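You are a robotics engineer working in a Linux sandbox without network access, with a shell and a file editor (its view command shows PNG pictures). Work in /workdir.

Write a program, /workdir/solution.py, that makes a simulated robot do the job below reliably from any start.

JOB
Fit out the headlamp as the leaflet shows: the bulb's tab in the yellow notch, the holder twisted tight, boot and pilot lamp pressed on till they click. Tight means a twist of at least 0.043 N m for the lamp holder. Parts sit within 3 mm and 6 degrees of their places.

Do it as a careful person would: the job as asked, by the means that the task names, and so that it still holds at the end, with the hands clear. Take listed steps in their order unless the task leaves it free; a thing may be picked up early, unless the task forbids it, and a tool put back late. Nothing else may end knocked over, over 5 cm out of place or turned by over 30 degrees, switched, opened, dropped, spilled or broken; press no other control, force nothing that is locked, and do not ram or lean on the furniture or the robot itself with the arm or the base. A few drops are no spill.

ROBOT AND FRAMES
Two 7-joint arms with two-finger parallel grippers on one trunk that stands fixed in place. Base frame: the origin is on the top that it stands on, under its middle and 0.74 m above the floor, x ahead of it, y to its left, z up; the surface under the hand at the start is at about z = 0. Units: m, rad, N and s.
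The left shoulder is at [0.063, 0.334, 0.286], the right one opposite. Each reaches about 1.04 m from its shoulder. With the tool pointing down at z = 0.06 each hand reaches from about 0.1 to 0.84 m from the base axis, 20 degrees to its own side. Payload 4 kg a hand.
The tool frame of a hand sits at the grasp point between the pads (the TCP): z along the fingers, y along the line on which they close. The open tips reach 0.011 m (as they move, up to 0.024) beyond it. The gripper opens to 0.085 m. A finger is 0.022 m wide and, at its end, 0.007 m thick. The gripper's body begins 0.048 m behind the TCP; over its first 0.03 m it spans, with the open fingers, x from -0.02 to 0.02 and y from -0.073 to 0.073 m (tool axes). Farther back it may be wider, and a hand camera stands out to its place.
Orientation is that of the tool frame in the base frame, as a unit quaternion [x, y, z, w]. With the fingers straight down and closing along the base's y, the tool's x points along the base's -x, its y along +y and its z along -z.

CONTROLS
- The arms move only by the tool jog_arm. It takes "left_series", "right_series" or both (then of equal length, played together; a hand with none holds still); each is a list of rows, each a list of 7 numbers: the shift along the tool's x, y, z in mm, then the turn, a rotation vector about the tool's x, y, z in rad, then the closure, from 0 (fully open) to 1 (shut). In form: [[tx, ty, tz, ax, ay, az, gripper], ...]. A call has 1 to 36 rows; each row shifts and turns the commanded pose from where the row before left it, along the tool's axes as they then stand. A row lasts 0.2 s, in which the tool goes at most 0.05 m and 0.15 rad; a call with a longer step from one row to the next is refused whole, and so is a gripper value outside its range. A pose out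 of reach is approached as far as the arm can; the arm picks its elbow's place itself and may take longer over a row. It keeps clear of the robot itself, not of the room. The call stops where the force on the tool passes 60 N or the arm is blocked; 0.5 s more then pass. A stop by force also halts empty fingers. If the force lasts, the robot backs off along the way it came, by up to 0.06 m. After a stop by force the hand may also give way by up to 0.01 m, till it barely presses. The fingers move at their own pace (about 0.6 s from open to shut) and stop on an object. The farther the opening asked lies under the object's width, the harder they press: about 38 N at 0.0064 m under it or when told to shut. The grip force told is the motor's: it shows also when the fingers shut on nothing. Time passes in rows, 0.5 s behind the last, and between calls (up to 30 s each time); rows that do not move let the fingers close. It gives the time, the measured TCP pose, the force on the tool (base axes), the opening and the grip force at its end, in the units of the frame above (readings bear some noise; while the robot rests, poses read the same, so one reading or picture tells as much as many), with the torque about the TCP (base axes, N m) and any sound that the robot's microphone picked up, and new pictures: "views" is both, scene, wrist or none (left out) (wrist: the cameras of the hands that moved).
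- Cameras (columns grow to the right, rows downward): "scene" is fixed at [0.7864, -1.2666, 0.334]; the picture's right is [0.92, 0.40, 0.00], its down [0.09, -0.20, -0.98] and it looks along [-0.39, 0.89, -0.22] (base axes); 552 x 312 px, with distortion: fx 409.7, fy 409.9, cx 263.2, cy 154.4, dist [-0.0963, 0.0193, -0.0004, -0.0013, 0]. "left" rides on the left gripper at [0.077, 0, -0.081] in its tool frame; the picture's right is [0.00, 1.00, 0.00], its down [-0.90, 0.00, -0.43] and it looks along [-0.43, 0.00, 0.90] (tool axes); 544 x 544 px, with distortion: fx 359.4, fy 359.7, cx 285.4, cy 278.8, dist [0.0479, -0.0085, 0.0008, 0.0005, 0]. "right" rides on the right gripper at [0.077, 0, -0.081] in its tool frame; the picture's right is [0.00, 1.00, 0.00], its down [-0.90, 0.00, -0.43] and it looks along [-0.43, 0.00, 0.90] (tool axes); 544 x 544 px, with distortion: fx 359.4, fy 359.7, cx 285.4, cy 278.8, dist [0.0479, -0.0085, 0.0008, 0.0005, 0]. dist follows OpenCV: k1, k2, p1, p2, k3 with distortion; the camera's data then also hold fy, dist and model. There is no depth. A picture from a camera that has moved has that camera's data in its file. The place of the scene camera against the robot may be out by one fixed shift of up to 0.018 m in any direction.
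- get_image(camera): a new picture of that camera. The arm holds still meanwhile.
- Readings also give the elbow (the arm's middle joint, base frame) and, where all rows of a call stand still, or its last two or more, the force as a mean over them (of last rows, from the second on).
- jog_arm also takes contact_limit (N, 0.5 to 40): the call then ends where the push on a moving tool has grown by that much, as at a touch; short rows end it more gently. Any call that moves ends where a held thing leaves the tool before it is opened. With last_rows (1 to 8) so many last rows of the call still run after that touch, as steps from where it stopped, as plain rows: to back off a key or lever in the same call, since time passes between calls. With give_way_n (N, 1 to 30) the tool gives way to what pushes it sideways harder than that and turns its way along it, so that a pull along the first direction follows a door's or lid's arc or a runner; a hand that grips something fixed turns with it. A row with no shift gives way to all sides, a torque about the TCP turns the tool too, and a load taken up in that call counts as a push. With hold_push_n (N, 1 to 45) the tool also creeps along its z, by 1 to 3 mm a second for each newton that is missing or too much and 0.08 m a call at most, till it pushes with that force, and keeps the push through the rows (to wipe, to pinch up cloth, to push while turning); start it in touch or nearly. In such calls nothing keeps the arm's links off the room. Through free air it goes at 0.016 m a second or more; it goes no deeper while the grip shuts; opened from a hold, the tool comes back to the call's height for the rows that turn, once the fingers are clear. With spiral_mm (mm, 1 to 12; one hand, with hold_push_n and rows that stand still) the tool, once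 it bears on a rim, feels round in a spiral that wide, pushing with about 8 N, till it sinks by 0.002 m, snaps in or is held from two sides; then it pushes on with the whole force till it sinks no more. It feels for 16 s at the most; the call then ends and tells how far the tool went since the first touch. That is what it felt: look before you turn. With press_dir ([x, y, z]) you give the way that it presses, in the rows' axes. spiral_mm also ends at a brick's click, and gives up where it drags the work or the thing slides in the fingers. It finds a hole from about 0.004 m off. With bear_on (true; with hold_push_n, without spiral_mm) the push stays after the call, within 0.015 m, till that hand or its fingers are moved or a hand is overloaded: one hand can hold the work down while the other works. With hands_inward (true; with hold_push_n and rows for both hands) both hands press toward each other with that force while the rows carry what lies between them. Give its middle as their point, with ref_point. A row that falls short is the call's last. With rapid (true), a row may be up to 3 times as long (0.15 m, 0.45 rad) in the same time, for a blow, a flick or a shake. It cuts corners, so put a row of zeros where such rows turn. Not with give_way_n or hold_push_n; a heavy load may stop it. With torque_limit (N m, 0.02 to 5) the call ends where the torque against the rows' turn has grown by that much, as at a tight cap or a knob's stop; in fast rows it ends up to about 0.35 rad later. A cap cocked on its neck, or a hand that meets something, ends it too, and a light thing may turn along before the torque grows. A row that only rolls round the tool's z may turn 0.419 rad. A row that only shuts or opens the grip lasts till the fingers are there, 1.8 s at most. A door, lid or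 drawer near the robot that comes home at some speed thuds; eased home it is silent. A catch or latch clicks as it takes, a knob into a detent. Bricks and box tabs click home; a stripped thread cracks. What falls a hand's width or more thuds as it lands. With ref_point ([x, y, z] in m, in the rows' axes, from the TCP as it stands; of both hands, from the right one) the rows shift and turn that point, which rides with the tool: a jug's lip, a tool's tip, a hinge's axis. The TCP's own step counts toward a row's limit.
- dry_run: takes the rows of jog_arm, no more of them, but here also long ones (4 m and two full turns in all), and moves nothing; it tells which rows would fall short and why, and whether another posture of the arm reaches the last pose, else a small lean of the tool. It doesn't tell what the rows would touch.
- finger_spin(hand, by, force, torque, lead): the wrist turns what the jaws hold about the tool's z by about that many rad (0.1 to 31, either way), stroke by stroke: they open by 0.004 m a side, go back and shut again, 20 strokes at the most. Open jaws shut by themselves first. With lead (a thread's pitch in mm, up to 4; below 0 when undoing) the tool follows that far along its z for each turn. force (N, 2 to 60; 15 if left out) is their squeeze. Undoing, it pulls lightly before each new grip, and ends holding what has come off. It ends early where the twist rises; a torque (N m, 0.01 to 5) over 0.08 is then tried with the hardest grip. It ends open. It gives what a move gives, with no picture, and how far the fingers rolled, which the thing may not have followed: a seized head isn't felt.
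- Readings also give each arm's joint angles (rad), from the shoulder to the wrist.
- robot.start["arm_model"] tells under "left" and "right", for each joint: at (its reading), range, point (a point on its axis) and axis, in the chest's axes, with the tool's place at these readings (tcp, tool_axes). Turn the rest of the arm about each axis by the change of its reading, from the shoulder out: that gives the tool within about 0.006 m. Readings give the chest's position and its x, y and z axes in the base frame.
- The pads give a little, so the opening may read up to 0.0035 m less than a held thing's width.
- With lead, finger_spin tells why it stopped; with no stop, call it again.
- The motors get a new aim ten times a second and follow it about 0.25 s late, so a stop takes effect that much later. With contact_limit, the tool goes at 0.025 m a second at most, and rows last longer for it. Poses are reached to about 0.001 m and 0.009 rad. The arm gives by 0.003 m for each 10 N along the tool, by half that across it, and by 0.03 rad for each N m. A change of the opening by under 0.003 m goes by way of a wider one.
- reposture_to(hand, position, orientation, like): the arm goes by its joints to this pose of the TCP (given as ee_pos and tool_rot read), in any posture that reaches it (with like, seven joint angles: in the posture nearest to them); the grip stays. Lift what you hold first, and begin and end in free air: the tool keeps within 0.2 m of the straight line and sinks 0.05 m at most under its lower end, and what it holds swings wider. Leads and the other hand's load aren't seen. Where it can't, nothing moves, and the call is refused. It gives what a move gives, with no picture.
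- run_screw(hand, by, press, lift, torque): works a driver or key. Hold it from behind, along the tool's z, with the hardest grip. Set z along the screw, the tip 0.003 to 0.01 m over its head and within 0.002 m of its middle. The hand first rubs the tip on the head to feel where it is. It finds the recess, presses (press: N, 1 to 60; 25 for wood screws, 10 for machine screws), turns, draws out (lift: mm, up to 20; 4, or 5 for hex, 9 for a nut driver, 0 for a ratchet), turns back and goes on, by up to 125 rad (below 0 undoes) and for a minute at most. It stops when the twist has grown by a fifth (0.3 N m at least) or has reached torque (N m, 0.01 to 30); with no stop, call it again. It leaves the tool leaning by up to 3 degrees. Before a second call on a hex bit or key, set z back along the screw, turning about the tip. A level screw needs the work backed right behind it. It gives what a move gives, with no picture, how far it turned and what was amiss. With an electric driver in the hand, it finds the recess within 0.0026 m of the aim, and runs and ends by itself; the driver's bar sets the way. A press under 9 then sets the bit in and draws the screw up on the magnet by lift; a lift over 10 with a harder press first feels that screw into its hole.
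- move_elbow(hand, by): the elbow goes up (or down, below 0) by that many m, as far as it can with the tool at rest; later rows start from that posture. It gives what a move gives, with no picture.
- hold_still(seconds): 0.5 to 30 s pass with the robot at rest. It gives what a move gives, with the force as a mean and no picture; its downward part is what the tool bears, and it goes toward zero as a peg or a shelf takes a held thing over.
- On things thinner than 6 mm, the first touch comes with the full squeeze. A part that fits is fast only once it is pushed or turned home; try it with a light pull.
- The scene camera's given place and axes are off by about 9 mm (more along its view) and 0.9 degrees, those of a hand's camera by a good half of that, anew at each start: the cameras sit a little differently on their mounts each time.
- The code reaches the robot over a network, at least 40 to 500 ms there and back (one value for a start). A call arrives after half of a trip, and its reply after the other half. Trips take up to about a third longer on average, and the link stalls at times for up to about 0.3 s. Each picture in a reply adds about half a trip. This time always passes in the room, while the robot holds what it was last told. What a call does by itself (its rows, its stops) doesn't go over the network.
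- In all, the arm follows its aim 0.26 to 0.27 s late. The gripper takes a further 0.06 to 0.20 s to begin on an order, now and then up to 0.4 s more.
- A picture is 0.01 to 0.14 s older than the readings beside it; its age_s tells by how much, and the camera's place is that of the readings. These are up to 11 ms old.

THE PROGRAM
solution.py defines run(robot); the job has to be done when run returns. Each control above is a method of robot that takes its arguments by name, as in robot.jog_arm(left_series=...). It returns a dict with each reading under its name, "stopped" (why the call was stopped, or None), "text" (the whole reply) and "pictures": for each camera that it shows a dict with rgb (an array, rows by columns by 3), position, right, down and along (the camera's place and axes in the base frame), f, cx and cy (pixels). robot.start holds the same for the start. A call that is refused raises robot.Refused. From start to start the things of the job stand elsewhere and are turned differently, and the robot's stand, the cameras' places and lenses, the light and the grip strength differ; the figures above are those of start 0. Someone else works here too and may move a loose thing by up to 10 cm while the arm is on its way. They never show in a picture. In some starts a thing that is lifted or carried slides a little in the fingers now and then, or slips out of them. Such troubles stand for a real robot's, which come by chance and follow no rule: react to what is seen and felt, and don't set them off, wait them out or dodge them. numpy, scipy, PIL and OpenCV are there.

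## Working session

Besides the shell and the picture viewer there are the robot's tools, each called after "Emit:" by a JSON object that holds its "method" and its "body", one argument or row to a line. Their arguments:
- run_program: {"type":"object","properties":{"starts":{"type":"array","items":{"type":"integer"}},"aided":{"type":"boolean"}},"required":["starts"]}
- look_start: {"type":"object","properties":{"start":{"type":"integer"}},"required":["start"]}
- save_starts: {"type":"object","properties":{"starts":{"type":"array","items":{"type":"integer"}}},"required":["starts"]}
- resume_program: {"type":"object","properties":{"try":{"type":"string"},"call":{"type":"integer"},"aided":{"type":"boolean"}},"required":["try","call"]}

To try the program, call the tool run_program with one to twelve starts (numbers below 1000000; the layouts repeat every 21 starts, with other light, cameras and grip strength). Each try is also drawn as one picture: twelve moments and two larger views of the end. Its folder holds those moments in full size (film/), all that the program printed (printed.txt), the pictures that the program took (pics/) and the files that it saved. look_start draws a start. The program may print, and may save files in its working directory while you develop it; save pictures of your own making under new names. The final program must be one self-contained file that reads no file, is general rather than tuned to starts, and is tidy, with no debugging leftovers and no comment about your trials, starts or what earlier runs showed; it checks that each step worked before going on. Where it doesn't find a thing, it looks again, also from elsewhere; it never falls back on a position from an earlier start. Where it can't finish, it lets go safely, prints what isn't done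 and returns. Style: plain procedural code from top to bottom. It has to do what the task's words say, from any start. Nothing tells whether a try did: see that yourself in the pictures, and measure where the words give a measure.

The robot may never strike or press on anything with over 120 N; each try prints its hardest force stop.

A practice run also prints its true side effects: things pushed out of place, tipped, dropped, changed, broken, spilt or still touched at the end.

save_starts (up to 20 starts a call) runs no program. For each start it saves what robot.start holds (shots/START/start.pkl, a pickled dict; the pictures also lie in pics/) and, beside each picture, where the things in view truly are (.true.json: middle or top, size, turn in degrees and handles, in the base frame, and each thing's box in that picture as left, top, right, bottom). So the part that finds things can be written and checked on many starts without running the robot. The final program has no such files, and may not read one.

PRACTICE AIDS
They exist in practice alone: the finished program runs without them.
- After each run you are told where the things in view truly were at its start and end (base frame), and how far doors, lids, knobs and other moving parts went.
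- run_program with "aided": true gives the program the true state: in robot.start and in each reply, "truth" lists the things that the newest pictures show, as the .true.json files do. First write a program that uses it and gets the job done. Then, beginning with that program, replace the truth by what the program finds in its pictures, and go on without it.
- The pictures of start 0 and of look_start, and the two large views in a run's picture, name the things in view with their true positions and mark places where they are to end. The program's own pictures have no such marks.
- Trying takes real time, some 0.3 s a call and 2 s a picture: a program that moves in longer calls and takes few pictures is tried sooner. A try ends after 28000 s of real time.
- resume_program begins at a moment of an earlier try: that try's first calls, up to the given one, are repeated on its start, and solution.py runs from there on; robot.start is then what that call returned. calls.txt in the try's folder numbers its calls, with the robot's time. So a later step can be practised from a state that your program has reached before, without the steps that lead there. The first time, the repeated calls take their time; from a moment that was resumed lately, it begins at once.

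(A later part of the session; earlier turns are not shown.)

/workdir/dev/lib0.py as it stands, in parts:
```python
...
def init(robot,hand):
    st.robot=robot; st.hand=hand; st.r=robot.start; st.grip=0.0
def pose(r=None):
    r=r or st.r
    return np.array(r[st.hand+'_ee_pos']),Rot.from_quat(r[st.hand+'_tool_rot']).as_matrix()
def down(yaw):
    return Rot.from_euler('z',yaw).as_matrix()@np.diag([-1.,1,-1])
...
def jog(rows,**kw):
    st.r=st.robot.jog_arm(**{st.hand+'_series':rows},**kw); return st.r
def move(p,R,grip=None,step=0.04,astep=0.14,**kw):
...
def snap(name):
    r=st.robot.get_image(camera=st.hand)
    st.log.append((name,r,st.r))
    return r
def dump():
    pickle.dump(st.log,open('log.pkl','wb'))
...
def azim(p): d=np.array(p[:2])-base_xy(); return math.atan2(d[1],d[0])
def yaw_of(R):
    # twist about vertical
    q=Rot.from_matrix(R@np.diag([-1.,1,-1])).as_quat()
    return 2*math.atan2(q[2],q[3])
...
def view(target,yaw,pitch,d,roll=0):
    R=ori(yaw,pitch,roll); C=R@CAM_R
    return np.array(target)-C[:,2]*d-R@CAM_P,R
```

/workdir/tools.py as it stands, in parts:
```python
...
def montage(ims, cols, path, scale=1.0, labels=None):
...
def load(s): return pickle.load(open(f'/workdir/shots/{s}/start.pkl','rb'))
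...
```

View /workdir/tmp/a.png

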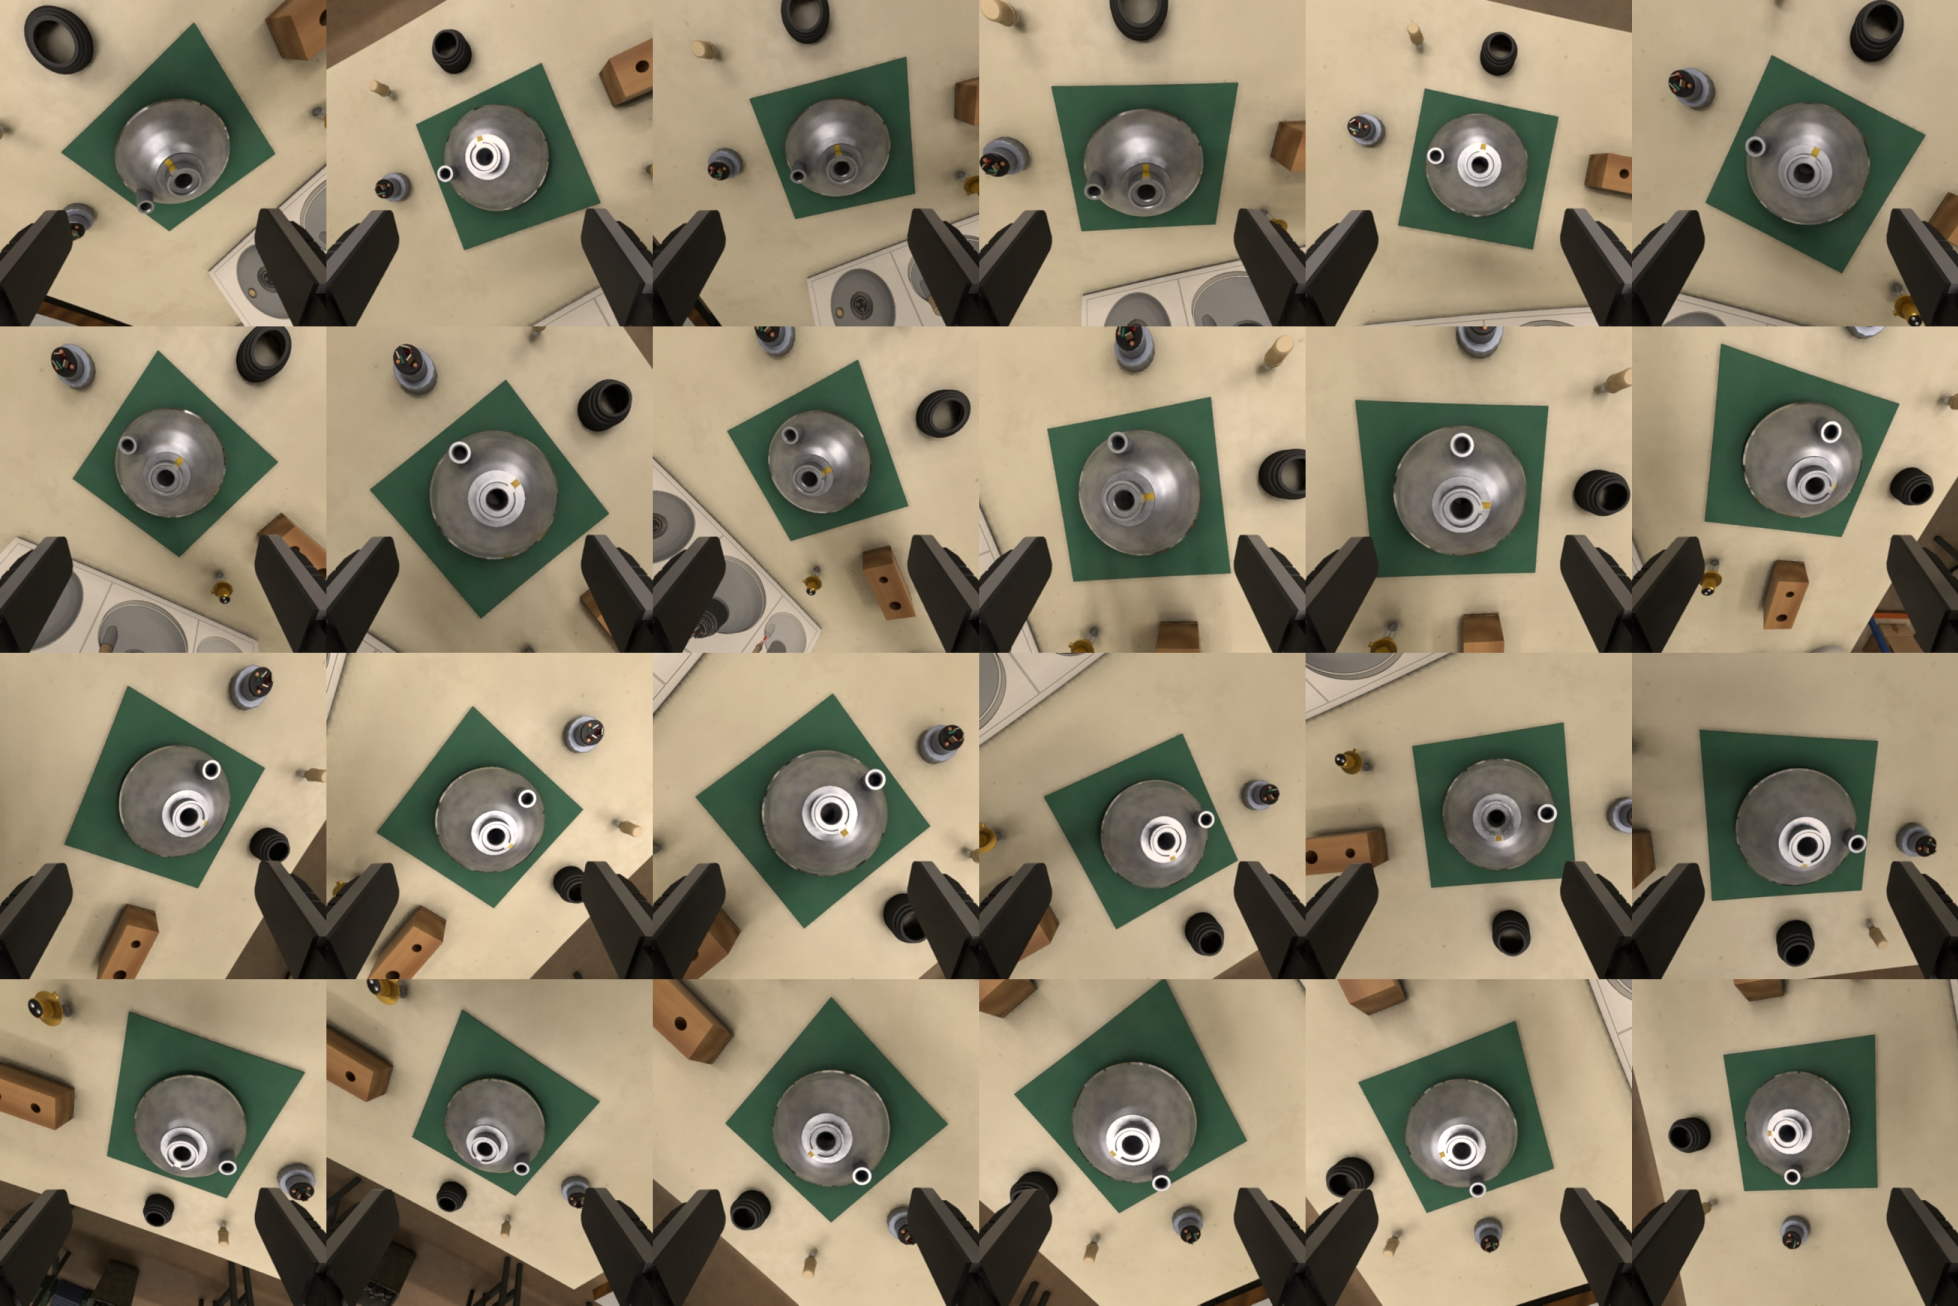

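```bash
cd /workdir; cat > dev/cal_study.py <<'E'
import sys; sys.path.insert(0,'/workdir')
from tools import *
from scipy.spatial.transform import Rotation as Rot
from scipy.optimize import least_squares
from scipy.ndimage import map_coordinates, gaussian_filter1d
CAM_P=np.array([0.077,0,-0.081])
CAM_R=np.array([[0,1,0],[-0.9027,0,-0.4302],[-0.4302,0,0.9027]]).T
np.set_printoptions(suppress=True,linewidth=200,precision=4)
def Kof(p): return np.array([[p['f'],0,p['cx']],[0,p['fy'],p['cy']],[0,0,1]])
def und(p,uv): return cv2.undistortPointsIter(np.asarray(uv,float).reshape(-1,1,2),Kof(p),np.array(p['dist']),None,None,(3,30,1e-9)).reshape(-1,2)
def orth(C): u,_,v=np.linalg.svd(C); return u@v
def mat_points(p):
    im=p['rgb'].astype(np.float32)
    g=(im[...,1]-im[...,0])/(im.sum(2)+10)
    m=(g>0.08).astype(np.uint8)
    n,lab,stt,_=cv2.connectedComponentsWithStats(m); k=1+np.argmax(stt[1:,4]); m=(lab==k).astype(np.uint8)
    c=max(cv2.findContours(m,cv2.RETR_EXTERNAL,cv2.CHAIN_APPROX_NONE)[0],key=len)[:,0].astype(float)
    t=gaussian_filter1d(c,4,axis=0,order=1,mode='wrap'); t/=np.linalg.norm(t,axis=1)[:,None]+1e-9
    nn=np.c_[-t[:,1],t[:,0]]
    c=c[::4]; nn=nn[::4]
    s=np.arange(-6,6.01,0.25)
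    P=c[:,None]+nn[:,None]*s[None,:,None]
    lum=im[...,0]
    v=map_coordinates(lum,[P[...,1],P[...,0]],order=1,mode='nearest')
    if np.median(v[:,-1]-v[:,0])<0: v=v[:,::-1]; nn=-nn
    lo=v[:,:6].mean(1); hi=v[:,-6:].mean(1)
    ok=(hi>2*lo)&(c.min(1)>8)&(c.max(1)<536)
    d=np.gradient(gaussian_filter1d(v,2,axis=1),axis=1); i=np.clip(d.argmax(1),1,len(s)-2); r=np.arange(len(c))
    off=s[i]+0.25*0.5*(d[r,i-1]-d[r,i+1])/(d[r,i-1]-2*d[r,i]+d[r,i+1]-1e-9)
    return (c+nn*off[:,None])[ok]
def load_run(run,src):
    L=pickle.load(open(run+'/log.pkl','rb')); V=[]
    for n,r,s in L:
        if n[0]!='c': continue
        p=r['pictures']['right']
        if src=='cam': o=np.array(p['position']); C=orth(np.c_[p['right'],p['down'],p['along']])
        else:
            R=Rot.from_quat(s['right_tool_rot']).as_matrix(); o=s['right_ee_pos']+R@CAM_P; C=orth(R@CAM_R)
        V.append(dict(p=p,o=o,C=C,xy=und(p,mat_points(p)),s=s))
    return V
def res_view(v,o,C,m,fs=1,dc=(0,0)):
    cx,cy,yaw,a,b,z,th=m
    xy=v['xy']*fs+dc
    d=np.c_[xy,np.ones(len(xy))]@C.T
    out=[]
    for k in range(4):
        n=np.array([np.cos(yaw+k*np.pi/2),np.sin(yaw+k*np.pi/2),0]); t=np.array([-n[1],n[0],0])
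        P=np.array([cx,cy,z])+n*(a,b)[k%2]
        if (o-P)@n>0: P=P-[0,0,th]
        N=np.cross(t,P-o); Nc=C.T@N
        out.append(d@N/np.hypot(Nc[0],Nc[1])*359.4)
    out=np.array(out); return out[np.abs(out).argmin(0),np.arange(out.shape[1])]
if __name__=='__main__':
  for run in sys.argv[1:]:
    for src in ['cam','tool']:
        V=load_run(run,src)
        for intr in [0,1]:
            def f(x,split=False):
                r=[res_view(v,v['o']+v['C']@x[:3],v['C']@Rot.from_rotvec(x[3:6]).as_matrix(),[*x[6:12],0.003],1+intr*x[12],intr*x[13:15]) for v in V]
                return r if split else np.concatenate(r)
            x=np.array([0,0,0,0,0,0,0.474,-0.502,-0.785,0.09,0.09,0.003,0,0,0])
            x=least_squares(f,x,loss='soft_l1',f_scale=3,x_scale=0.001).x
            x=least_squares(f,x,loss='cauchy',f_scale=0.7,x_scale=0.001).x
            print(run,src,intr,'med',np.median(np.abs(f(x))),x[:3]*1000,x[3:6],x[6:12],x[12:])
        # per-view free pose
        out=[]
        for v in V:
            o=v['o']+v['C']@x[:3]; C=v['C']@Rot.from_rotvec(x[3:6]).as_matrix()
            g=lambda y: res_view(v,o+y[:3],Rot.from_rotvec(y[3:]).as_matrix()@C,[*x[6:12],0.003],1+x[12],x[13:15])
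            y=least_squares(g,np.zeros(6),loss='cauchy',f_scale=0.3,x_scale=0.001).x
            out.append([*y[:3]*1000,*y[3:]*1000,np.median(np.abs(g(y)))])
        out=np.array(out); print(' free pose std',out.std(0),out[:,-1].mean())
E
python3 dev/cal_study.py runs/006_start0 runs/006_start6
```

```text
Still running in the background as job /tmp/bash_jobs.1000/6fbd1c04beef (pid 1449).
```

```bash
cat /tmp/bash_jobs.1000/6fbd1c04beef/stdout /tmp/bash_jobs.1000/6fbd1c04beef/stderr; top -bn1 | head -12; kill -- -$(cat /tmp/bash_jobs.1000/6fbd1c04beef/pid)
```

```text
top - 16:56:09 up 55 min,  0 users,  load average: 1.47, 1.36, 0.77
Tasks: 74 total, 2 running, 72 sleep, 0 d-sleep, 0 stopped, 0 zombie
%Cpu(s): 53.2 us,  4.3 sy,  0.0 ni, 27.7 id,  0.0 wa,  0.0 hi,  0.0 si, 14.9 st 
MiB Mem :   3987.3 total,   3724.1 free,    328.0 used,    117.0 buff/cache     
MiB Swap:      0.0 total,      0.0 free,      0.0 used.   3659.3 avail Mem 

  PID USER      PR  NI    VIRT    RES    SHR S  %CPU  %MEM     TIME+ COMMAND
 1452 agent     20   0  639280 131312  56508 R 108.7   3.2  14:22.31 python3.13
 1299 root      20   0       0      0      0 I   4.7   0.0   0:04.58 kdamond.0
    1 root      10 -10   67348  12524   9564 S   0.0   0.3   0:15.44 process_a+
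    2 root      20   0       0      0      0 S   0.0   0.0   0:00.00 kthreadd
    3 root      20   0       0      0      0 S   0.0   0.0   0:00.00 pool_work+
```

```bash
cd /workdir; python3 - <<'E'
s=open('dev/cal_study.py').read()
s=s.replace("import sys;","import os; os.environ['OMP_NUM_THREADS']=os.environ['OPENBLAS_NUM_THREADS']='1'\nimport sys;")
s=s.replace("def load_run","""def gn(f,x,scales,eps=1e-6):
    x=np.array(x,float)
    for sc in scales:
        r=f(x); J=np.array([(f(x+eps*e)-r)/eps for e in np.eye(len(x))]).T
        w=1/(1+(r/sc)**2); J[np.abs(J)>1e6]=0
        x-=np.linalg.solve(J.T@(J*w[:,None])+1e-3*np.eye(len(x)),J.T@(w*r))
    return x
def load_run""")
s=s.replace("x=least_squares(f,x,loss='soft_l1',f_scale=3,x_scale=0.001).x","x=gn(f,x,[20,10,5,3,2,1,1,.7,.7,.7])").replace("            x=least_squares(f,x,loss='cauchy',f_scale=0.7,x_scale=0.001).x\n","")
s=s.replace("y=least_squares(g,np.zeros(6),loss='cauchy',f_scale=0.3,x_scale=0.001).x","y=gn(g,np.zeros(6),[2,1,.5,.3,.3])")
open('dev/cal_study.py','w').write(s)
E
time timeout 200 python3 -u dev/cal_study.py runs/006_start0 runs/006_start6
```

```text
runs/006_start0 cam 0 med 0.2025700995147604 [ 0.4166 -0.1701 -1.1853] [-0.0054 -0.0083 -0.0045] [ 0.4741 -0.5012 -0.7853  0.0946  0.0946  0.002 ] [0. 0. 0.]
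runs/006_start0 cam 1 med 1.1910200587617252 [ -7781.7154  -1092.0338 -78218.4383] [-0.2291  0.0837 -0.0771] [ 0.4755 -0.5005 -0.7409  0.0655  0.066  -0.0062] [-1.      0.0303 -0.2074]
 free pose std [ 0.0962  0.0917  0.0305 10.5161 10.4839 51.538   0.0002] 0.001323890644386019
runs/006_start0 tool 0 med 0.2667516697649589 [-0.5903  0.2695 -2.6698] [-0.0055 -0.0053 -0.0051] [ 0.474  -0.5018 -0.7827  0.0948  0.0948  0.0031] [0. 0. 0.]
runs/006_start0 tool 1 med 6.247369954924306 [ -8378.7566  -1251.0012 -77205.1197] [-0.4593 -0.1371 -0.0976] [ 0.4744 -0.5009 -0.7632  0.0612  0.0618 -0.0012] [-1.      0.2847 -0.4107]
 free pose std [ 0.2329  0.2291  0.0618 17.8601 18.2645 50.2125  0.0001] 0.001282986569933877
runs/006_start6 cam 0 med 0.17273610917827217 [ 3.6322  3.5309 17.5812] [0.0009 0.0016 0.0085] [ 0.4734 -0.5008 -0.7865  0.0947  0.0947  0.0017] [0. 0. 0.]
runs/006_start6 cam 1 med 1124.1951745693873 [-10041.4068   2602.6584 -79068.3712] [ 1.4156  0.4439 -0.6231] [ 0.5006 -0.5492 -0.7347  0.262   0.2112 -0.1276] [-1.     -0.0898 -7.2038]
 free pose std [  2.9432   2.9319   0.6429 240.9946 222.2671 128.4361   0.0026] 0.0022161221680453776
runs/006_start6 tool 0 med 0.21530931547393523 [ 3.6137  3.8404 15.9613] [0.0005 0.0018 0.0095] [ 0.4738 -0.502  -0.787   0.095   0.095   0.0024] [0. 0. 0.]
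runs/006_start6 tool 1 med 1.4621909684273082 [-12916.2549   3468.0112 -81638.0803] [ 0.0217 -0.6813  0.0425] [ 0.4825 -0.5088 -0.6437 -0.0154 -0.0158  0.1164] [-1.      1.1047 -0.0717]
 free pose std [ 0.1222  0.1184  0.0314 13.408   8.2857 49.6267  0.0002] 0.001288181583376003
real	0m28.426s
user	0m26.946s
sys	0m0.952s
```

```bash
cd /workdir; sed -i 's/\*359.4)/*359.4\/fs)/' dev/cal_study.py; python3 - <<'E'
s=open('/workdir/dev/cal_study.py').read()
s=s[:s.index("        # per-view free pose")]+'''            if intr==0: x0=x
        x=x0
        out=[]
        for v in V:
            o=v['o']+v['C']@x[:3]; C=v['C']@Rot.from_rotvec(x[3:6]).as_matrix()
            tcp=np.array([*x[6:8],0])
            g=lambda y: res_view(v,tcp+y[:3]+Rot.from_rotvec(y[3:]).as_matrix()@(o-tcp),Rot.from_rotvec(y[3:]).as_matrix()@C,[*x[6:12],0.003])
            y=gn(g,np.zeros(6),[2,1,.5,.3,.3])
            out.append([*y[:3]*1000,*y[3:]*1000,np.median(np.abs(g(y)))])
        out=np.array(out); print(' free pose std',out.std(0),out[:,-1].mean())
        if src=='cam': o1=out
    print(np.round(np.c_[o1,out,[v['s']['right_joint angles'] for v in V]],2))
'''
open('/workdir/dev/cal_study.py','w').write(s)
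E
time timeout 200 python3 -u dev/cal_study.py runs/006_start0 runs/006_start6
```

```text
runs/006_start0 cam 0 med 0.2025700995147604 [ 0.4166 -0.1701 -1.1853] [-0.0054 -0.0083 -0.0045] [ 0.4741 -0.5012 -0.7853  0.0946  0.0946  0.002 ] [0. 0. 0.]
runs/006_start0 cam 1 med 0.20299316445053855 [ 0.3917 -0.2106 -0.8601] [-0.0049 -0.0087 -0.0045] [ 0.4741 -0.5012 -0.7853  0.0946  0.0946  0.0021] [0.0016 0.0004 0.0007]
 free pose std [0.1761 0.1722 0.1876 0.9378 0.6957 0.2141 0.0175] 0.0648200310567821
runs/006_start0 tool 0 med 0.2667516697649589 [-0.5903  0.2695 -2.6698] [-0.0055 -0.0053 -0.0051] [ 0.474  -0.5018 -0.7827  0.0948  0.0948  0.0031] [0. 0. 0.]
runs/006_start0 tool 1 med 0.2614522591981777 [-0.7678  0.1428 -1.117 ] [-0.0031 -0.008  -0.005 ] [ 0.474  -0.5018 -0.7829  0.0949  0.0949  0.0032] [0.0069 0.0035 0.0031]
 free pose std [0.2886 0.209  0.2534 2.6253 2.7088 0.9758 0.0176] 0.06438158207093563
[[-0.16 -0.04  0.03  3.03 -1.41 -0.07  0.11  0.28  0.08  0.24 -1.24 -2.3   0.33  0.11 -0.52  0.46  0.18  1.74 -0.31  1.02 -2.16]
 [ 0.18 -0.07 -0.22  0.14 -0.72 -0.14  0.05 -0.32  0.24 -0.34 -3.7  -1.43  2.47  0.05  0.1   0.65  0.26  1.4   0.21  1.39 -2.7 ]
 [ 0.03 -0.21  0.45  1.72 -1.36  0.13  0.06 -0.34 -0.3   0.26 -2.73 -1.24 -1.43  0.06 -0.49  0.44  0.02  1.61 -0.01  1.11 -2.06]
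 [-0.25  0.06  0.03  2.89 -0.45 -0.05  0.07  0.12 -0.24  0.13 -2.17 -4.03 -0.53  0.07 -0.56  0.49 -0.05  1.68 -0.04  1.02 -1.8 ]
 [-0.1  -0.09  0.18  0.31 -0.11  0.19  0.06 -0.03  0.1   0.31 -1.9  -3.56  0.34  0.06 -0.06  0.63  0.05  1.37  0.35  1.4  -2.12]
 [ 0.04 -0.14 -0.03 -0.1  -0.18 -0.11  0.06 -0.48 -0.17 -0.01 -1.16 -2.11  0.73  0.05 -0.19  0.46 -0.04  1.79  0.41  0.91 -1.97]
 [ 0.26 -0.14  0.4   0.41 -0.32  0.36  0.06 -0.21  0.02 -0.14 -0.49 -3.01 -1.05  0.06 -0.49  0.37 -0.19  1.78  0.18  0.91 -1.43]
 [ 0.22  0.18 -0.23  1.81 -1.25  0.49  0.05  0.49 -0.03  0.22 -1.64 -5.97  1.31  0.05 -0.14  0.48 -0.08  1.85  0.57  0.86 -1.76]
 [-0.17  0.23 -0.03  2.03  0.34 -0.33  0.05 -0.15  0.41 -0.11  2.9  -1.18  0.54  0.05 -1.09  0.41 -0.71  1.8   0.2   0.89 -0.87]
 [-0.03  0.17 -0.04  3.06 -0.02 -0.02  0.06 -0.31  0.16 -0.43  2.92 -1.98 -0.85  0.06 -0.89  0.32 -0.55  2.17  0.55  0.36 -1.01]
 [-0.12 -0.01  0.26  1.8  -0.74  0.23  0.06  0.26  0.18 -0.57  2.52 -2.25 -0.33  0.06 -0.67  0.47 -0.53  1.91  0.61  0.75 -0.97]
 [-0.29 -0.26 -0.12  2.06  0.69  0.14  0.06 -0.01 -0.06  0.07  1.19 -0.7  -0.65  0.06 -0.61  0.66 -0.64  1.5   0.54  1.24 -0.65]
 [ 0.03 -0.41 -0.21  2.73 -0.46 -0.23  0.05 -0.28 -0.14  0.13  4.01 -0.82 -0.53  0.05 -0.61  0.5  -0.68  1.77  0.65  1.   -0.65]
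 [ 0.13 -0.23  0.    2.25  0.39 -0.27  0.05 -0.07 -0.2  -0.    4.87 -0.68 -1.06  0.05 -0.88  0.52 -0.85  1.79  0.63  0.9  -0.28]
 [ 0.04 -0.11 -0.06  1.84 -0.3   0.02  0.05  0.25 -0.22 -0.11  4.52  0.61  0.24  0.05 -1.33  0.45 -1.02  2.21  0.66  0.34  0.02]
 [ 0.1   0.07  0.03  2.35 -2.19  0.21  0.05  0.41 -0.2   0.14  4.53 -3.03  0.29  0.05 -1.3   0.43 -1.14  2.12  0.66  0.5   0.14]
 [ 0.17  0.08 -0.05  2.41 -0.95 -0.38  0.07  0.11 -0.03  0.2   2.01  1.08  1.11  0.06 -1.44  0.87 -1.36  1.74  0.57  1.07  0.66]
 [-0.27 -0.17 -0.16  2.65  0.13  0.33  0.1  -0.68 -0.39  0.33  3.23  5.01  0.72  0.1  -1.24  0.68 -1.24  1.97  0.82  0.8   0.48]
 [ 0.39  0.16 -0.03  1.31  0.64 -0.14  0.06  0.16 -0.1   0.09 -1.93  3.15 -0.75  0.06 -0.77  0.86 -1.03  1.35  0.66  1.53  0.85]
 [ 0.1   0.18 -0.04  0.06 -0.08  0.02  0.06  0.21  0.18  0.43 -1.13  1.49 -0.68  0.06 -0.74  0.86 -1.07  1.3   0.71  1.58  1.05]
 [-0.21 -0.23 -0.11  1.48  0.34 -0.03  0.06  0.12 -0.12  0.07  0.08  2.61 -0.44  0.06 -1.08  0.96 -1.25  1.42  0.68  1.47  1.44]
 [-0.08 -0.02 -0.24  1.37 -0.58  0.1   0.09  0.03 -0.01 -0.25 -1.67  2.37 -1.1   0.09 -1.09  0.88 -1.29  1.64  0.82  1.28  1.47]
 [ 0.13  0.06 -0.14  1.19 -0.34  0.09  0.1  -0.27  0.02 -0.39 -1.83  4.83 -1.26  0.1  -1.15  0.92 -1.39  1.59  0.77  1.38  1.73]
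 [-0.05 -0.33  0.31  1.97 -1.13  0.07  0.07  0.22  0.46  0.02 -1.67  0.42  1.44  0.07 -0.84  1.02 -1.28  1.2   0.81  1.76  2.01]]
runs/006_start6 cam 0 med 0.17273610917827217 [ 3.6322  3.5309 17.5812] [0.0009 0.0016 0.0085] [ 0.4734 -0.5008 -0.7865  0.0947  0.0947  0.0017] [0. 0. 0.]
runs/006_start6 cam 1 med 0.16602232701055641 [ 3.5039  3.4375 17.5824] [0.0014 0.0008 0.0084] [ 0.4734 -0.5008 -0.7863  0.0946  0.0946  0.0017] [-0.0004  0.0014  0.0009]
 free pose std [0.1566 0.1156 0.1763 1.323  0.7217 0.5222 0.0196] 0.06353321946727304
runs/006_start6 tool 0 med 0.21530931547393523 [ 3.6137  3.8404 15.9613] [0.0005 0.0018 0.0095] [ 0.4738 -0.502  -0.787   0.095   0.095   0.0024] [0. 0. 0.]
runs/006_start6 tool 1 med 0.21377332845600605 [ 3.4997  3.6615 16.3228] [0.002  0.0005 0.0094] [ 0.4738 -0.502  -0.7869  0.095   0.095   0.0024] [0.0015 0.0018 0.0024]
 free pose std [0.2093 0.194  0.1576 1.4983 1.4505 0.9611 0.0196] 0.06263117393179635
[[-0.16  0.02 -0.29 -0.71  0.4  -0.02  0.09  0.05 -0.3  -0.02 -0.91 -0.88  0.06  0.1  -0.35  0.48  0.46  1.75 -0.44  1.07 -2.05]
 [ 0.21  0.02  0.07 -3.14  0.56 -0.2   0.08  0.02  0.12 -0.23 -2.75  1.82  1.16  0.08  0.25  0.68  0.56  1.42  0.05  1.36 -2.55]
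 [-0.02 -0.14 -0.1  -2.09  0.56  0.31  0.05  0.14  0.24  0.21  0.01 -1.3   0.12  0.05 -0.3   0.45  0.33  1.62 -0.17  1.12 -1.91]
 [ 0.18  0.19 -0.25 -1.11  0.27 -1.52  0.07 -0.14  0.06  0.14 -0.8  -2.02  0.64  0.07 -0.37  0.49  0.26  1.7  -0.18  1.03 -1.66]
 [-0.09  0.26 -0.05 -2.51  0.34  0.34  0.06 -0.09 -0.06  0.18 -2.12 -0.64  0.35  0.06  0.08  0.64  0.34  1.4   0.19  1.35 -1.99]
 [-0.07  0.02 -0.08 -3.3   0.02 -0.32  0.05 -0.51 -0.08  0.03 -1.08 -1.2   1.46  0.05  0.02  0.46  0.28  1.81  0.24  0.85 -1.81]
 [-0.15  0.19 -0.18 -1.8   1.43 -0.01  0.05 -0.16  0.23 -0.15 -2.33 -0.49  0.32  0.05 -0.27  0.35  0.14  1.79  0.03  0.9  -1.28]
 [ 0.03 -0.02 -0.03 -1.91 -0.24  0.23  0.05 -0.03 -0.04  0.03 -2.47 -2.46 -0.36  0.05  0.07  0.48  0.23  1.86  0.4   0.8  -1.59]
 [-0.23  0.19 -0.15 -1.05  0.61 -0.06  0.05  0.17 -0.03  0.2  -0.97 -2.3  -1.24  0.05 -0.86  0.34 -0.36  1.81  0.    0.88 -0.69]
 [ 0.03  0.16  0.09 -1.03 -0.44  0.03  0.07 -0.18  0.21 -0.1   0.16 -1.98 -1.33  0.06 -0.7   0.28 -0.28  2.2   0.28  0.3  -0.75]
 [ 0.04 -0.08  0.23 -0.62 -0.82 -0.12  0.07 -0.01 -0.01 -0.2  -1.64 -2.04  1.19  0.07 -0.51  0.43 -0.26  1.92  0.44  0.68 -0.8 ]
 [-0.25  0.06  0.03  0.22  0.21 -0.15  0.06  0.08 -0.04  0.16 -0.37 -0.91 -0.01  0.06 -0.46  0.6  -0.36  1.51  0.38  1.19 -0.52]
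 [ 0.19  0.09  0.04  0.85 -0.74  0.3   0.05  0.05 -0.01 -0.    0.87 -2.5  -0.59  0.05 -0.44  0.43 -0.38  1.8   0.49  0.9  -0.51]
 [ 0.08 -0.05  0.25  0.45  0.41  1.38  0.04 -0.34 -0.04 -0.13  2.32  0.46  0.48  0.04 -0.78  0.44 -0.64  1.81  0.48  0.83 -0.15]
 [ 0.07 -0.   -0.05  0.84 -0.49  0.36  0.04 -0.22  0.59 -0.49  2.73 -0.55  1.16  0.04 -1.25  0.38 -0.86  2.21  0.4   0.3   0.27]
 [ 0.1  -0.01 -0.03 -0.07 -0.94  0.44  0.05  0.13  0.21  0.11  0.98 -0.54  0.31  0.05 -1.23  0.34 -0.97  2.14  0.42  0.43  0.37]
 [ 0.1  -0.07  0.07  1.47  0.69  0.17  0.06  0.06 -0.07 -0.07  2.17 -0.72  0.13  0.06 -1.43  0.75 -1.2   1.75  0.39  0.99  0.83]
 [-0.06 -0.1   0.09  1.43  0.35  0.32  0.12  0.27 -0.38 -0.01  1.49 -0.95 -1.27  0.12 -1.19  0.57 -1.06  1.97  0.63  0.7   0.66]
 [ 0.48 -0.18  0.34  0.44  0.56  0.92  0.06 -0.39 -0.23 -0.07  0.37  2.26 -2.88  0.06 -0.74  0.77 -0.87  1.38  0.55  1.45  0.93]
 [ 0.16  0.12  0.37 -0.27  1.   -0.43  0.05  0.3   0.08  0.13  0.3  -0.14  0.75  0.05 -0.7   0.79 -0.91  1.3   0.6   1.53  1.13]
 [-0.09 -0.03  0.03  0.69  2.01 -0.11  0.05  0.32 -0.11  0.06  0.92  0.14 -0.31  0.05 -1.07  0.86 -1.08  1.44  0.55  1.39  1.53]
 [-0.07  0.06 -0.03 -0.7   1.16  0.01  0.1  -0.12  0.02  0.08  0.82  1.6  -0.62  0.09 -1.08  0.78 -1.13  1.64  0.68  1.19  1.59]
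 [ 0.1  -0.01 -0.32 -0.99  1.39 -0.13  0.08 -0.14 -0.12  0.09 -0.93  2.86  0.3   0.08 -1.14  0.81 -1.23  1.61  0.65  1.28  1.84]
 [ 0.   -0.16  0.14  0.37  0.58 -0.58  0.07  0.14  0.04 -0.04  0.36  0.3   0.33  0.07 -0.83  0.95 -1.13  1.21  0.7   1.7   2.07]]
real	0m28.341s
user	0m27.374s
sys	0m0.702s
```

```bash
cd /workdir; cat > dev/e1.py <<'E'
def run(robot):
    init(robot,'right')
    T={t['name']:t for t in robot.start['truth']}
    h=np.array(T['headlamp']['centre']); h[2]=0.065
    az=azim(h)
    move([h[0],h[1],0.15],down(az+0.6))
    for i in range(5): move([h[0],h[1],0.15],down(az+0.6))
    print('zero rows')
    for i in range(4):
        a=pose(); jog([[0,0,0,0,0,0,0]]); b=pose(); print(np.round((b[0]-a[0])*1000,2),np.round(Rot.from_matrix(b[1]@a[1].T).as_rotvec(),4))
    for d in [0.5,2,10,10,-10,-10,30,-30]:
        a=pose(); jog([[0,0,d,0,0,0,0]]); b=pose(); print(d,np.round((b[0]-a[0])*1000,2),np.round(Rot.from_matrix(b[1]@a[1].T).as_rotvec(),4))
    for d in [2,10,10,-10,-10,30,-30]:
        a=pose(); jog([[0,0,d,0,0,0,0]],contact_limit=3); b=pose(); print('cl',d,np.round((b[0]-a[0])*1000,2),np.round(Rot.from_matrix(b[1]@a[1].T).as_rotvec(),4))
    for k,yw in enumerate([0.6,1.5,2.4,3.3,4.2,5.1]):
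        for j,pt in enumerate([0.35,-0.2]):
            p,R=view(h+[0.01,-0.01,0],az+yw,pt,0.15); move(p,R); snap('h%d%d'%(k,j))
    for nm,yws in [('lamp holder',[0.5,1.4,4.9]),('dust boot',[0.5,5.0,5.8]),('pilot lamp',[0.5,1.7,5.0]),('headlamp bulb',[0.6,2,5.6])]:
        c=np.array(T[nm]['centre']); c[2]=0.03; az=azim(c)
        for k,yw in enumerate(yws):
            for j,pt in enumerate([0.1,-0.45]):
                p,R=view(c,az+yw,pt,0.135)
                if j==0:
                    q,Q=pose(); move([q[0],q[1],0.14],down(yaw_of(Q))); move([p[0],p[1],0.14],down(az+yw))
                move(p,R); snap(nm+'%d%d'%(k,j))
    dump()
E
cat dev/lib0.py dev/e1.py > solution.py
```

```text
(no output)
```

Emit:
{"method": "run_program", "body": {
  "starts": [0],
  "aided": true
}}

```text
start 0: the program ran to its end; ended at 174 s after 122 calls; force stops 0; side effects: none; picture: runs/007_start0/film.png
truly, at the start (base frame, m): headlamp middle [0.479, -0.502, 0.036], turned -48.0 degrees; headlamp bulb middle [0.354, -0.269, 0.026], turned 102.0 degrees; lamp holder middle [0.626, -0.691, 0.02], turned -9.0 degrees; dust boot middle [0.682, -0.61, 0.015], turned -43.0 degrees; pilot lamp middle [0.324, -0.538, 0.019], turned -86.0 degrees; lamp block middle [0.311, -0.382, 0.02], turned -45.0 degrees; leaflet middle [0.604, -0.235, 0.133], turned -47.0 degrees
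truly, at the end (base frame, m): headlamp middle [0.479, -0.502, 0.036], turned -48.0 degrees; headlamp bulb middle [0.354, -0.269, 0.026], turned 102.0 degrees; lamp holder middle [0.626, -0.691, 0.02], turned -9.0 degrees; dust boot middle [0.682, -0.61, 0.015], turned -43.0 degrees; pilot lamp middle [0.324, -0.538, 0.019], turned -86.0 degrees; lamp block middle [0.311, -0.382, 0.02], turned -45.0 degrees; leaflet middle [0.604, -0.235, 0.133], turned -47.0 degrees; grey work t-shirt middle [0.081, -0.172, 0.044]
[-0.0036  0.0018 -0.0032] None F [0.5, -0.6, 0.0] t 108.0
move err mm [-1.63 -2.17 -0.77] rot [ 0.0037 -0.0016 -0.0043] None F [0.0, -1.3, -0.3] t 110.0
move err mm [1.05 0.12 0.97] rot [0.0032 0.0043 0.0015] None F [-1.3, 0.1, 0.6] t 112.5
move err mm [-0.4  2.8 -1.9] rot [-0.0071 -0.0054  0.0066] None F [0.2, 0.7, -0.8] t 114.3
move err mm [ 1.31 -0.29  3.3 ] rot [ 0.0038 -0.0023 -0.007 ] None F [-0.7, 1.4, 0.3] t 123.6
move err mm [-0.49 -2.09 -0.87] rot [0.0025 0.0082 0.0028] None F [-0.1, 0.0, 0.3] t 124.7
move err mm [0.43 0.88 0.87] rot [0.0011 0.0008 0.0012] None F [0.6, 0.2, 0.2] t 128.3
move err mm [-0.4  1.8 -1. ] rot [-0.0063 -0.0035  0.0022] None F [0.5, 0.2, -0.3] t 132.1
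move err mm [-0.14 -0.37  0.9 ] rot [ 0.0037 -0.0025 -0.0016] None F [0.5, -0.3, -0.2] t 134.5
move err mm [-0.94  0.43 -1.27] rot [0.0025 0.0027 0.0037] None F [0.5, 0.2, -0.1] t 135.6
move err mm [ 0.28 -0.77  0.77] rot [-0.0036 -0.0019 -0.0016] None F [-0.1, 0.7, -0.7] t 138.0
move err mm [ 0.8  0.7 -0.2] rot [ 0.0008  0.0027 -0.0036] None F [0.5, -0.2, -0.3] t 139.7
move err mm [ 0.39  4.18 -0.2 ] rot [ 2.800e-03 -5.000e-04 -5.059e-01] None F [0.5, 0.8, -0.4] t 144.5
move err mm [-1.000e-02  5.280e+00  7.023e+01] rot [-0.0826  0.0615 -0.5073] None F [-0.1, 0.2, 0.0] t 145.4
move err mm [ -8.37 -14.88  61.37] rot [ 0.3514 -0.2597 -0.4752] None F [-0.5, -0.4, -0.6] t 146.6
move err mm [0.5 1.  0. ] rot [-0.0012 -0.0026 -0.0026] None F [0.1, 0.1, 0.2] t 147.8
move err mm [-1.68 -1.51 -0.3 ] rot [-0.0034  0.0029  0.0055] None F [0.8, 0.1, -0.6] t 153.6
move err mm [-1.38 -0.71  1.03] rot [ 0.0053  0.     -0.0047] None F [-0.4, 0.9, -0.9] t 154.8
move err mm [ 4.01  3.73 -1.03] rot [-0.0704  0.0662 -0.0031] None F [-0.5, -0.7, -0.5] t 157.0
move err mm [-0.2  1.1  0. ] rot [ 0.005  -0.0066 -0.0007] None F [-0.2, -0.6, 0.6] t 159.3
move err mm [ 0.47  0.74 -0.3 ] rot [0.     0.0045 0.0017] None F [0.6, -0.7, 0.5] t 162.2
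move err mm [-0.63  0.44  0.53] rot [-0.0056 -0.0002  0.0024] None F [-0.4, -0.2, -0.2] t 163.3
move err mm [ 1.26 -0.61 -0.23] rot [ 0.0058  0.0016 -0.0009] None F [0.2, -0.9, -0.4] t 164.9
move err mm [-0.8 -0.1 -1.1] rot [-0.0045  0.      0.0038] None F [0.2, -0.1, -0.1] t 166.6
move err mm [-6.83  3.25 -0.8 ] rot [ 0.0031 -0.005  -0.989 ] None F [-0.6, 0.2, 0.6] t 171.4
move err mm [-8.23  3.75 69.43] rot [-0.0832 -0.0661 -0.9785] None F [0.9, 0.1, -0.3] t 172.3
move err mm [10.95 -6.44 62.07] rot [ 0.38    0.2536 -0.948 ] None F [0.7, -0.2, -0.6] t 173.3
```

```bash
cd /workdir; head -28 runs/007_start0/printed.txt; python3 -c "
from tools import *
L=pickle.load(open('runs/007_start0/log.pkl','rb'))
montage([r['pictures']['right']['rgb'][170:390,175:395] for n,r,_ in L],9,'tmp/a.png',1)
for n,r,s in L[12:]: print(n,s['right_joint angles'], [l[:200] for l in s['text'].split('\n') if 'short' in l or 'reach' in l])
"
```

```text
move err mm [-1.7  0.7  0. ] rot [-0.0018 -0.0022 -0.0022] None F [-0.6, 0.9, 0.0] t 1.7
move err mm [ 0.2 -0.3  0.7] rot [ 0.      0.     -0.0022] None F [-0.3, 0.7, 0.6] t 2.5
move err mm [ 1.2  0.2 -0.6] rot [ 0.      0.     -0.0022] None F [-0.3, 0.0, -0.1] t 3.4
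move err mm [-0.2 -0.2  0.6] rot [0.    0.    0.008] None F [0.1, -0.5, -0.3] t 4.2
move err mm [ 0.1 -0.4 -0.6] rot [ 0.      0.     -0.0022] None F [-0.4, -0.3, -0.3] t 5.1
move err mm [-0.2 -0.2  0.5] rot [ 0.      0.     -0.0022] None F [0.2, -0.3, -1.0] t 6.0
zero rows
[ 0.  -0.1  0. ] [0. 0. 0.]
[0. 0. 0.] [0. 0. 0.]
[0. 0. 0.] [0. 0. 0.]
[0. 0. 0.] [0. 0. 0.]
0.5 [-0.2  0.8 -1.2] [ 0.0002 -0.002  -0.    ]
2 [ 0.2 -0.4 -1.5] [-0.0002  0.002   0.    ]
10 [ -0.1  -1.2 -10.6] [0. 0. 0.]
10 [ -0.6   0.3 -10. ] [0. 0. 0.]
-10 [ 1.   1.  10.2] [ 0.0002 -0.002  -0.    ]
-10 [ 0.3 -0.6 10. ] [0. 0. 0.]
30 [  0.1   0.4 -29. ] [-0.0002  0.002   0.    ]
-30 [ 0.6 -0.2 30.8] [-0.0018 -0.0022 -0.    ]
cl 2 [-0.3  0.6 -2.9] [0.0018 0.0022 0.    ]
cl 10 [ -0.3  -0.9 -10.2] [0. 0. 0.]
cl 10 [-0.5 -0.1 -9.7] [0. 0. 0.]
cl -10 [0.7 0.9 9.7] [ 0.0002 -0.002  -0.    ]
cl -10 [ 0.3 -0.3 10.4] [0. 0. 0.]
cl 30 [ -0.3  -0.6 -30.3] [-0.0002  0.002   0.    ]
cl -30 [-0.7  0.5 29.3] [ 0.0002 -0.002  -0.    ]
move err mm [-1.1   1.06  0.47] rot [0.0023 0.004  0.0006] None F [0.7, 0.3, 0.8] t 26.4
move err mm [ 0.62 -0.4  -0.6 ] rot [-0.0055 -0.0021  0.0065] None F [-0.1, 0.4, -0.1] t 28.0
lamp holder00 [-0.494, 1.288, 0.246, 0.37, -0.187, 1.576, -2.625] []
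lamp holder01 [-0.644, 0.857, 0.07, 1.424, -0.586, 0.562, -2.079] []
lamp holder10 [-0.417, 1.129, 0.241, 0.74, -0.12, 1.307, -1.758] []
lamp holder11 [-0.792, 1.1, -0.059, 0.88, -0.426, 1.211, -1.379] []
lamp holder20 [-0.773, 1.171, -0.447, 0.71, 0.319, 1.328, 1.688] []
lamp holder21 [-0.435, 1.098, -0.18, 0.902, 0.651, 1.239, 1.3] []
dust boot00 [-0.377, 1.396, 0.284, 0.108, -0.234, 1.726, -2.651] []
dust boot01 [-0.478, 0.88, 0.105, 1.384, -0.62, 0.59, -2.065] []
dust boot10 [-0.578, 1.21, -0.332, 0.578, 0.216, 1.408, 1.854] []
dust boot11 [-0.255, 1.086, -0.066, 0.915, 0.55, 1.161, 1.429] []
dust boot20 [-0.468, 1.445, -0.396, 0.026, 0.347, 1.763, 2.683] []
dust boot21 [-0.424, 0.895, -0.204, 1.368, 0.723, 0.627, 2.023] []
pilot lamp00 [-0.028, 0.684, 0.841, 2.054, -0.625, 0.794, -2.051] []
pilot lamp01 [-1.674, 0.716, -1.025, 2.527, -1.03, -0.354, -1.358] []
pilot lamp10 [-1.34, 1.234, -1.562, 2.178, -1.827, -1.471, 0.225] []
pilot lamp11 [-1.792, 1.546, -1.751, 2.054, -1.983, -1.388, 0.764] []
pilot lamp20 [-1.398, 1.552, -2.135, 2.079, -1.888, -2.046, 3.061] ['right hand out of reach, approached as far as the arm can: row 1 (row 1: joint 6, 7 at its end (1 is at the shoulder); short by 0.017 m and 0.122 rad)']
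pilot lamp21 [-1.384, 1.548, -2.122, 2.091, -1.883, -2.047, 3.063] ['right hand out of reach, approached as far as the arm can: row 1 (row 1: joint 6, 7 at its end (1 is at the shoulder); short by 0.011 m and 0.105 rad)']
headlamp bulb00 [-0.41, 0.771, -1.03, 2.147, -2.227, -0.894, -0.417] []
headlamp bulb01 [-0.798, 0.668, -1.038, 2.531, -1.393, -0.33, -0.96] ['right hand out of reach, approached as far as the arm can: row 4 (row 4: joint 4 at its end (1 is at the shoulder); short by 0.004 m and 0.087 rad)']
headlamp bulb10 [-0.454, 0.88, -1.293, 2.335, -1.909, -1.026, 0.525] []
headlamp bulb11 [-0.915, 1.271, -1.471, 2.049, -2.238, -1.171, 1.248] []
headlamp bulb20 [-0.504, 1.552, -2.175, 2.175, -1.951, -2.047, 3.056] ['right hand out of reach, approached as far as the arm can: row 1 (row 1: joint 6, 7 at its end (1 is at the shoulder); short by 0.008 m and 0.122 rad)']
headlamp bulb21 [-0.497, 1.548, -2.169, 2.182, -1.951, -2.047, 3.058] ['right hand out of reach, approached as far as the arm can: row 1 (row 1: joint 6, 7 at its end (1 is at the shoulder); short by 0.007 m and 0.122 rad)']
```

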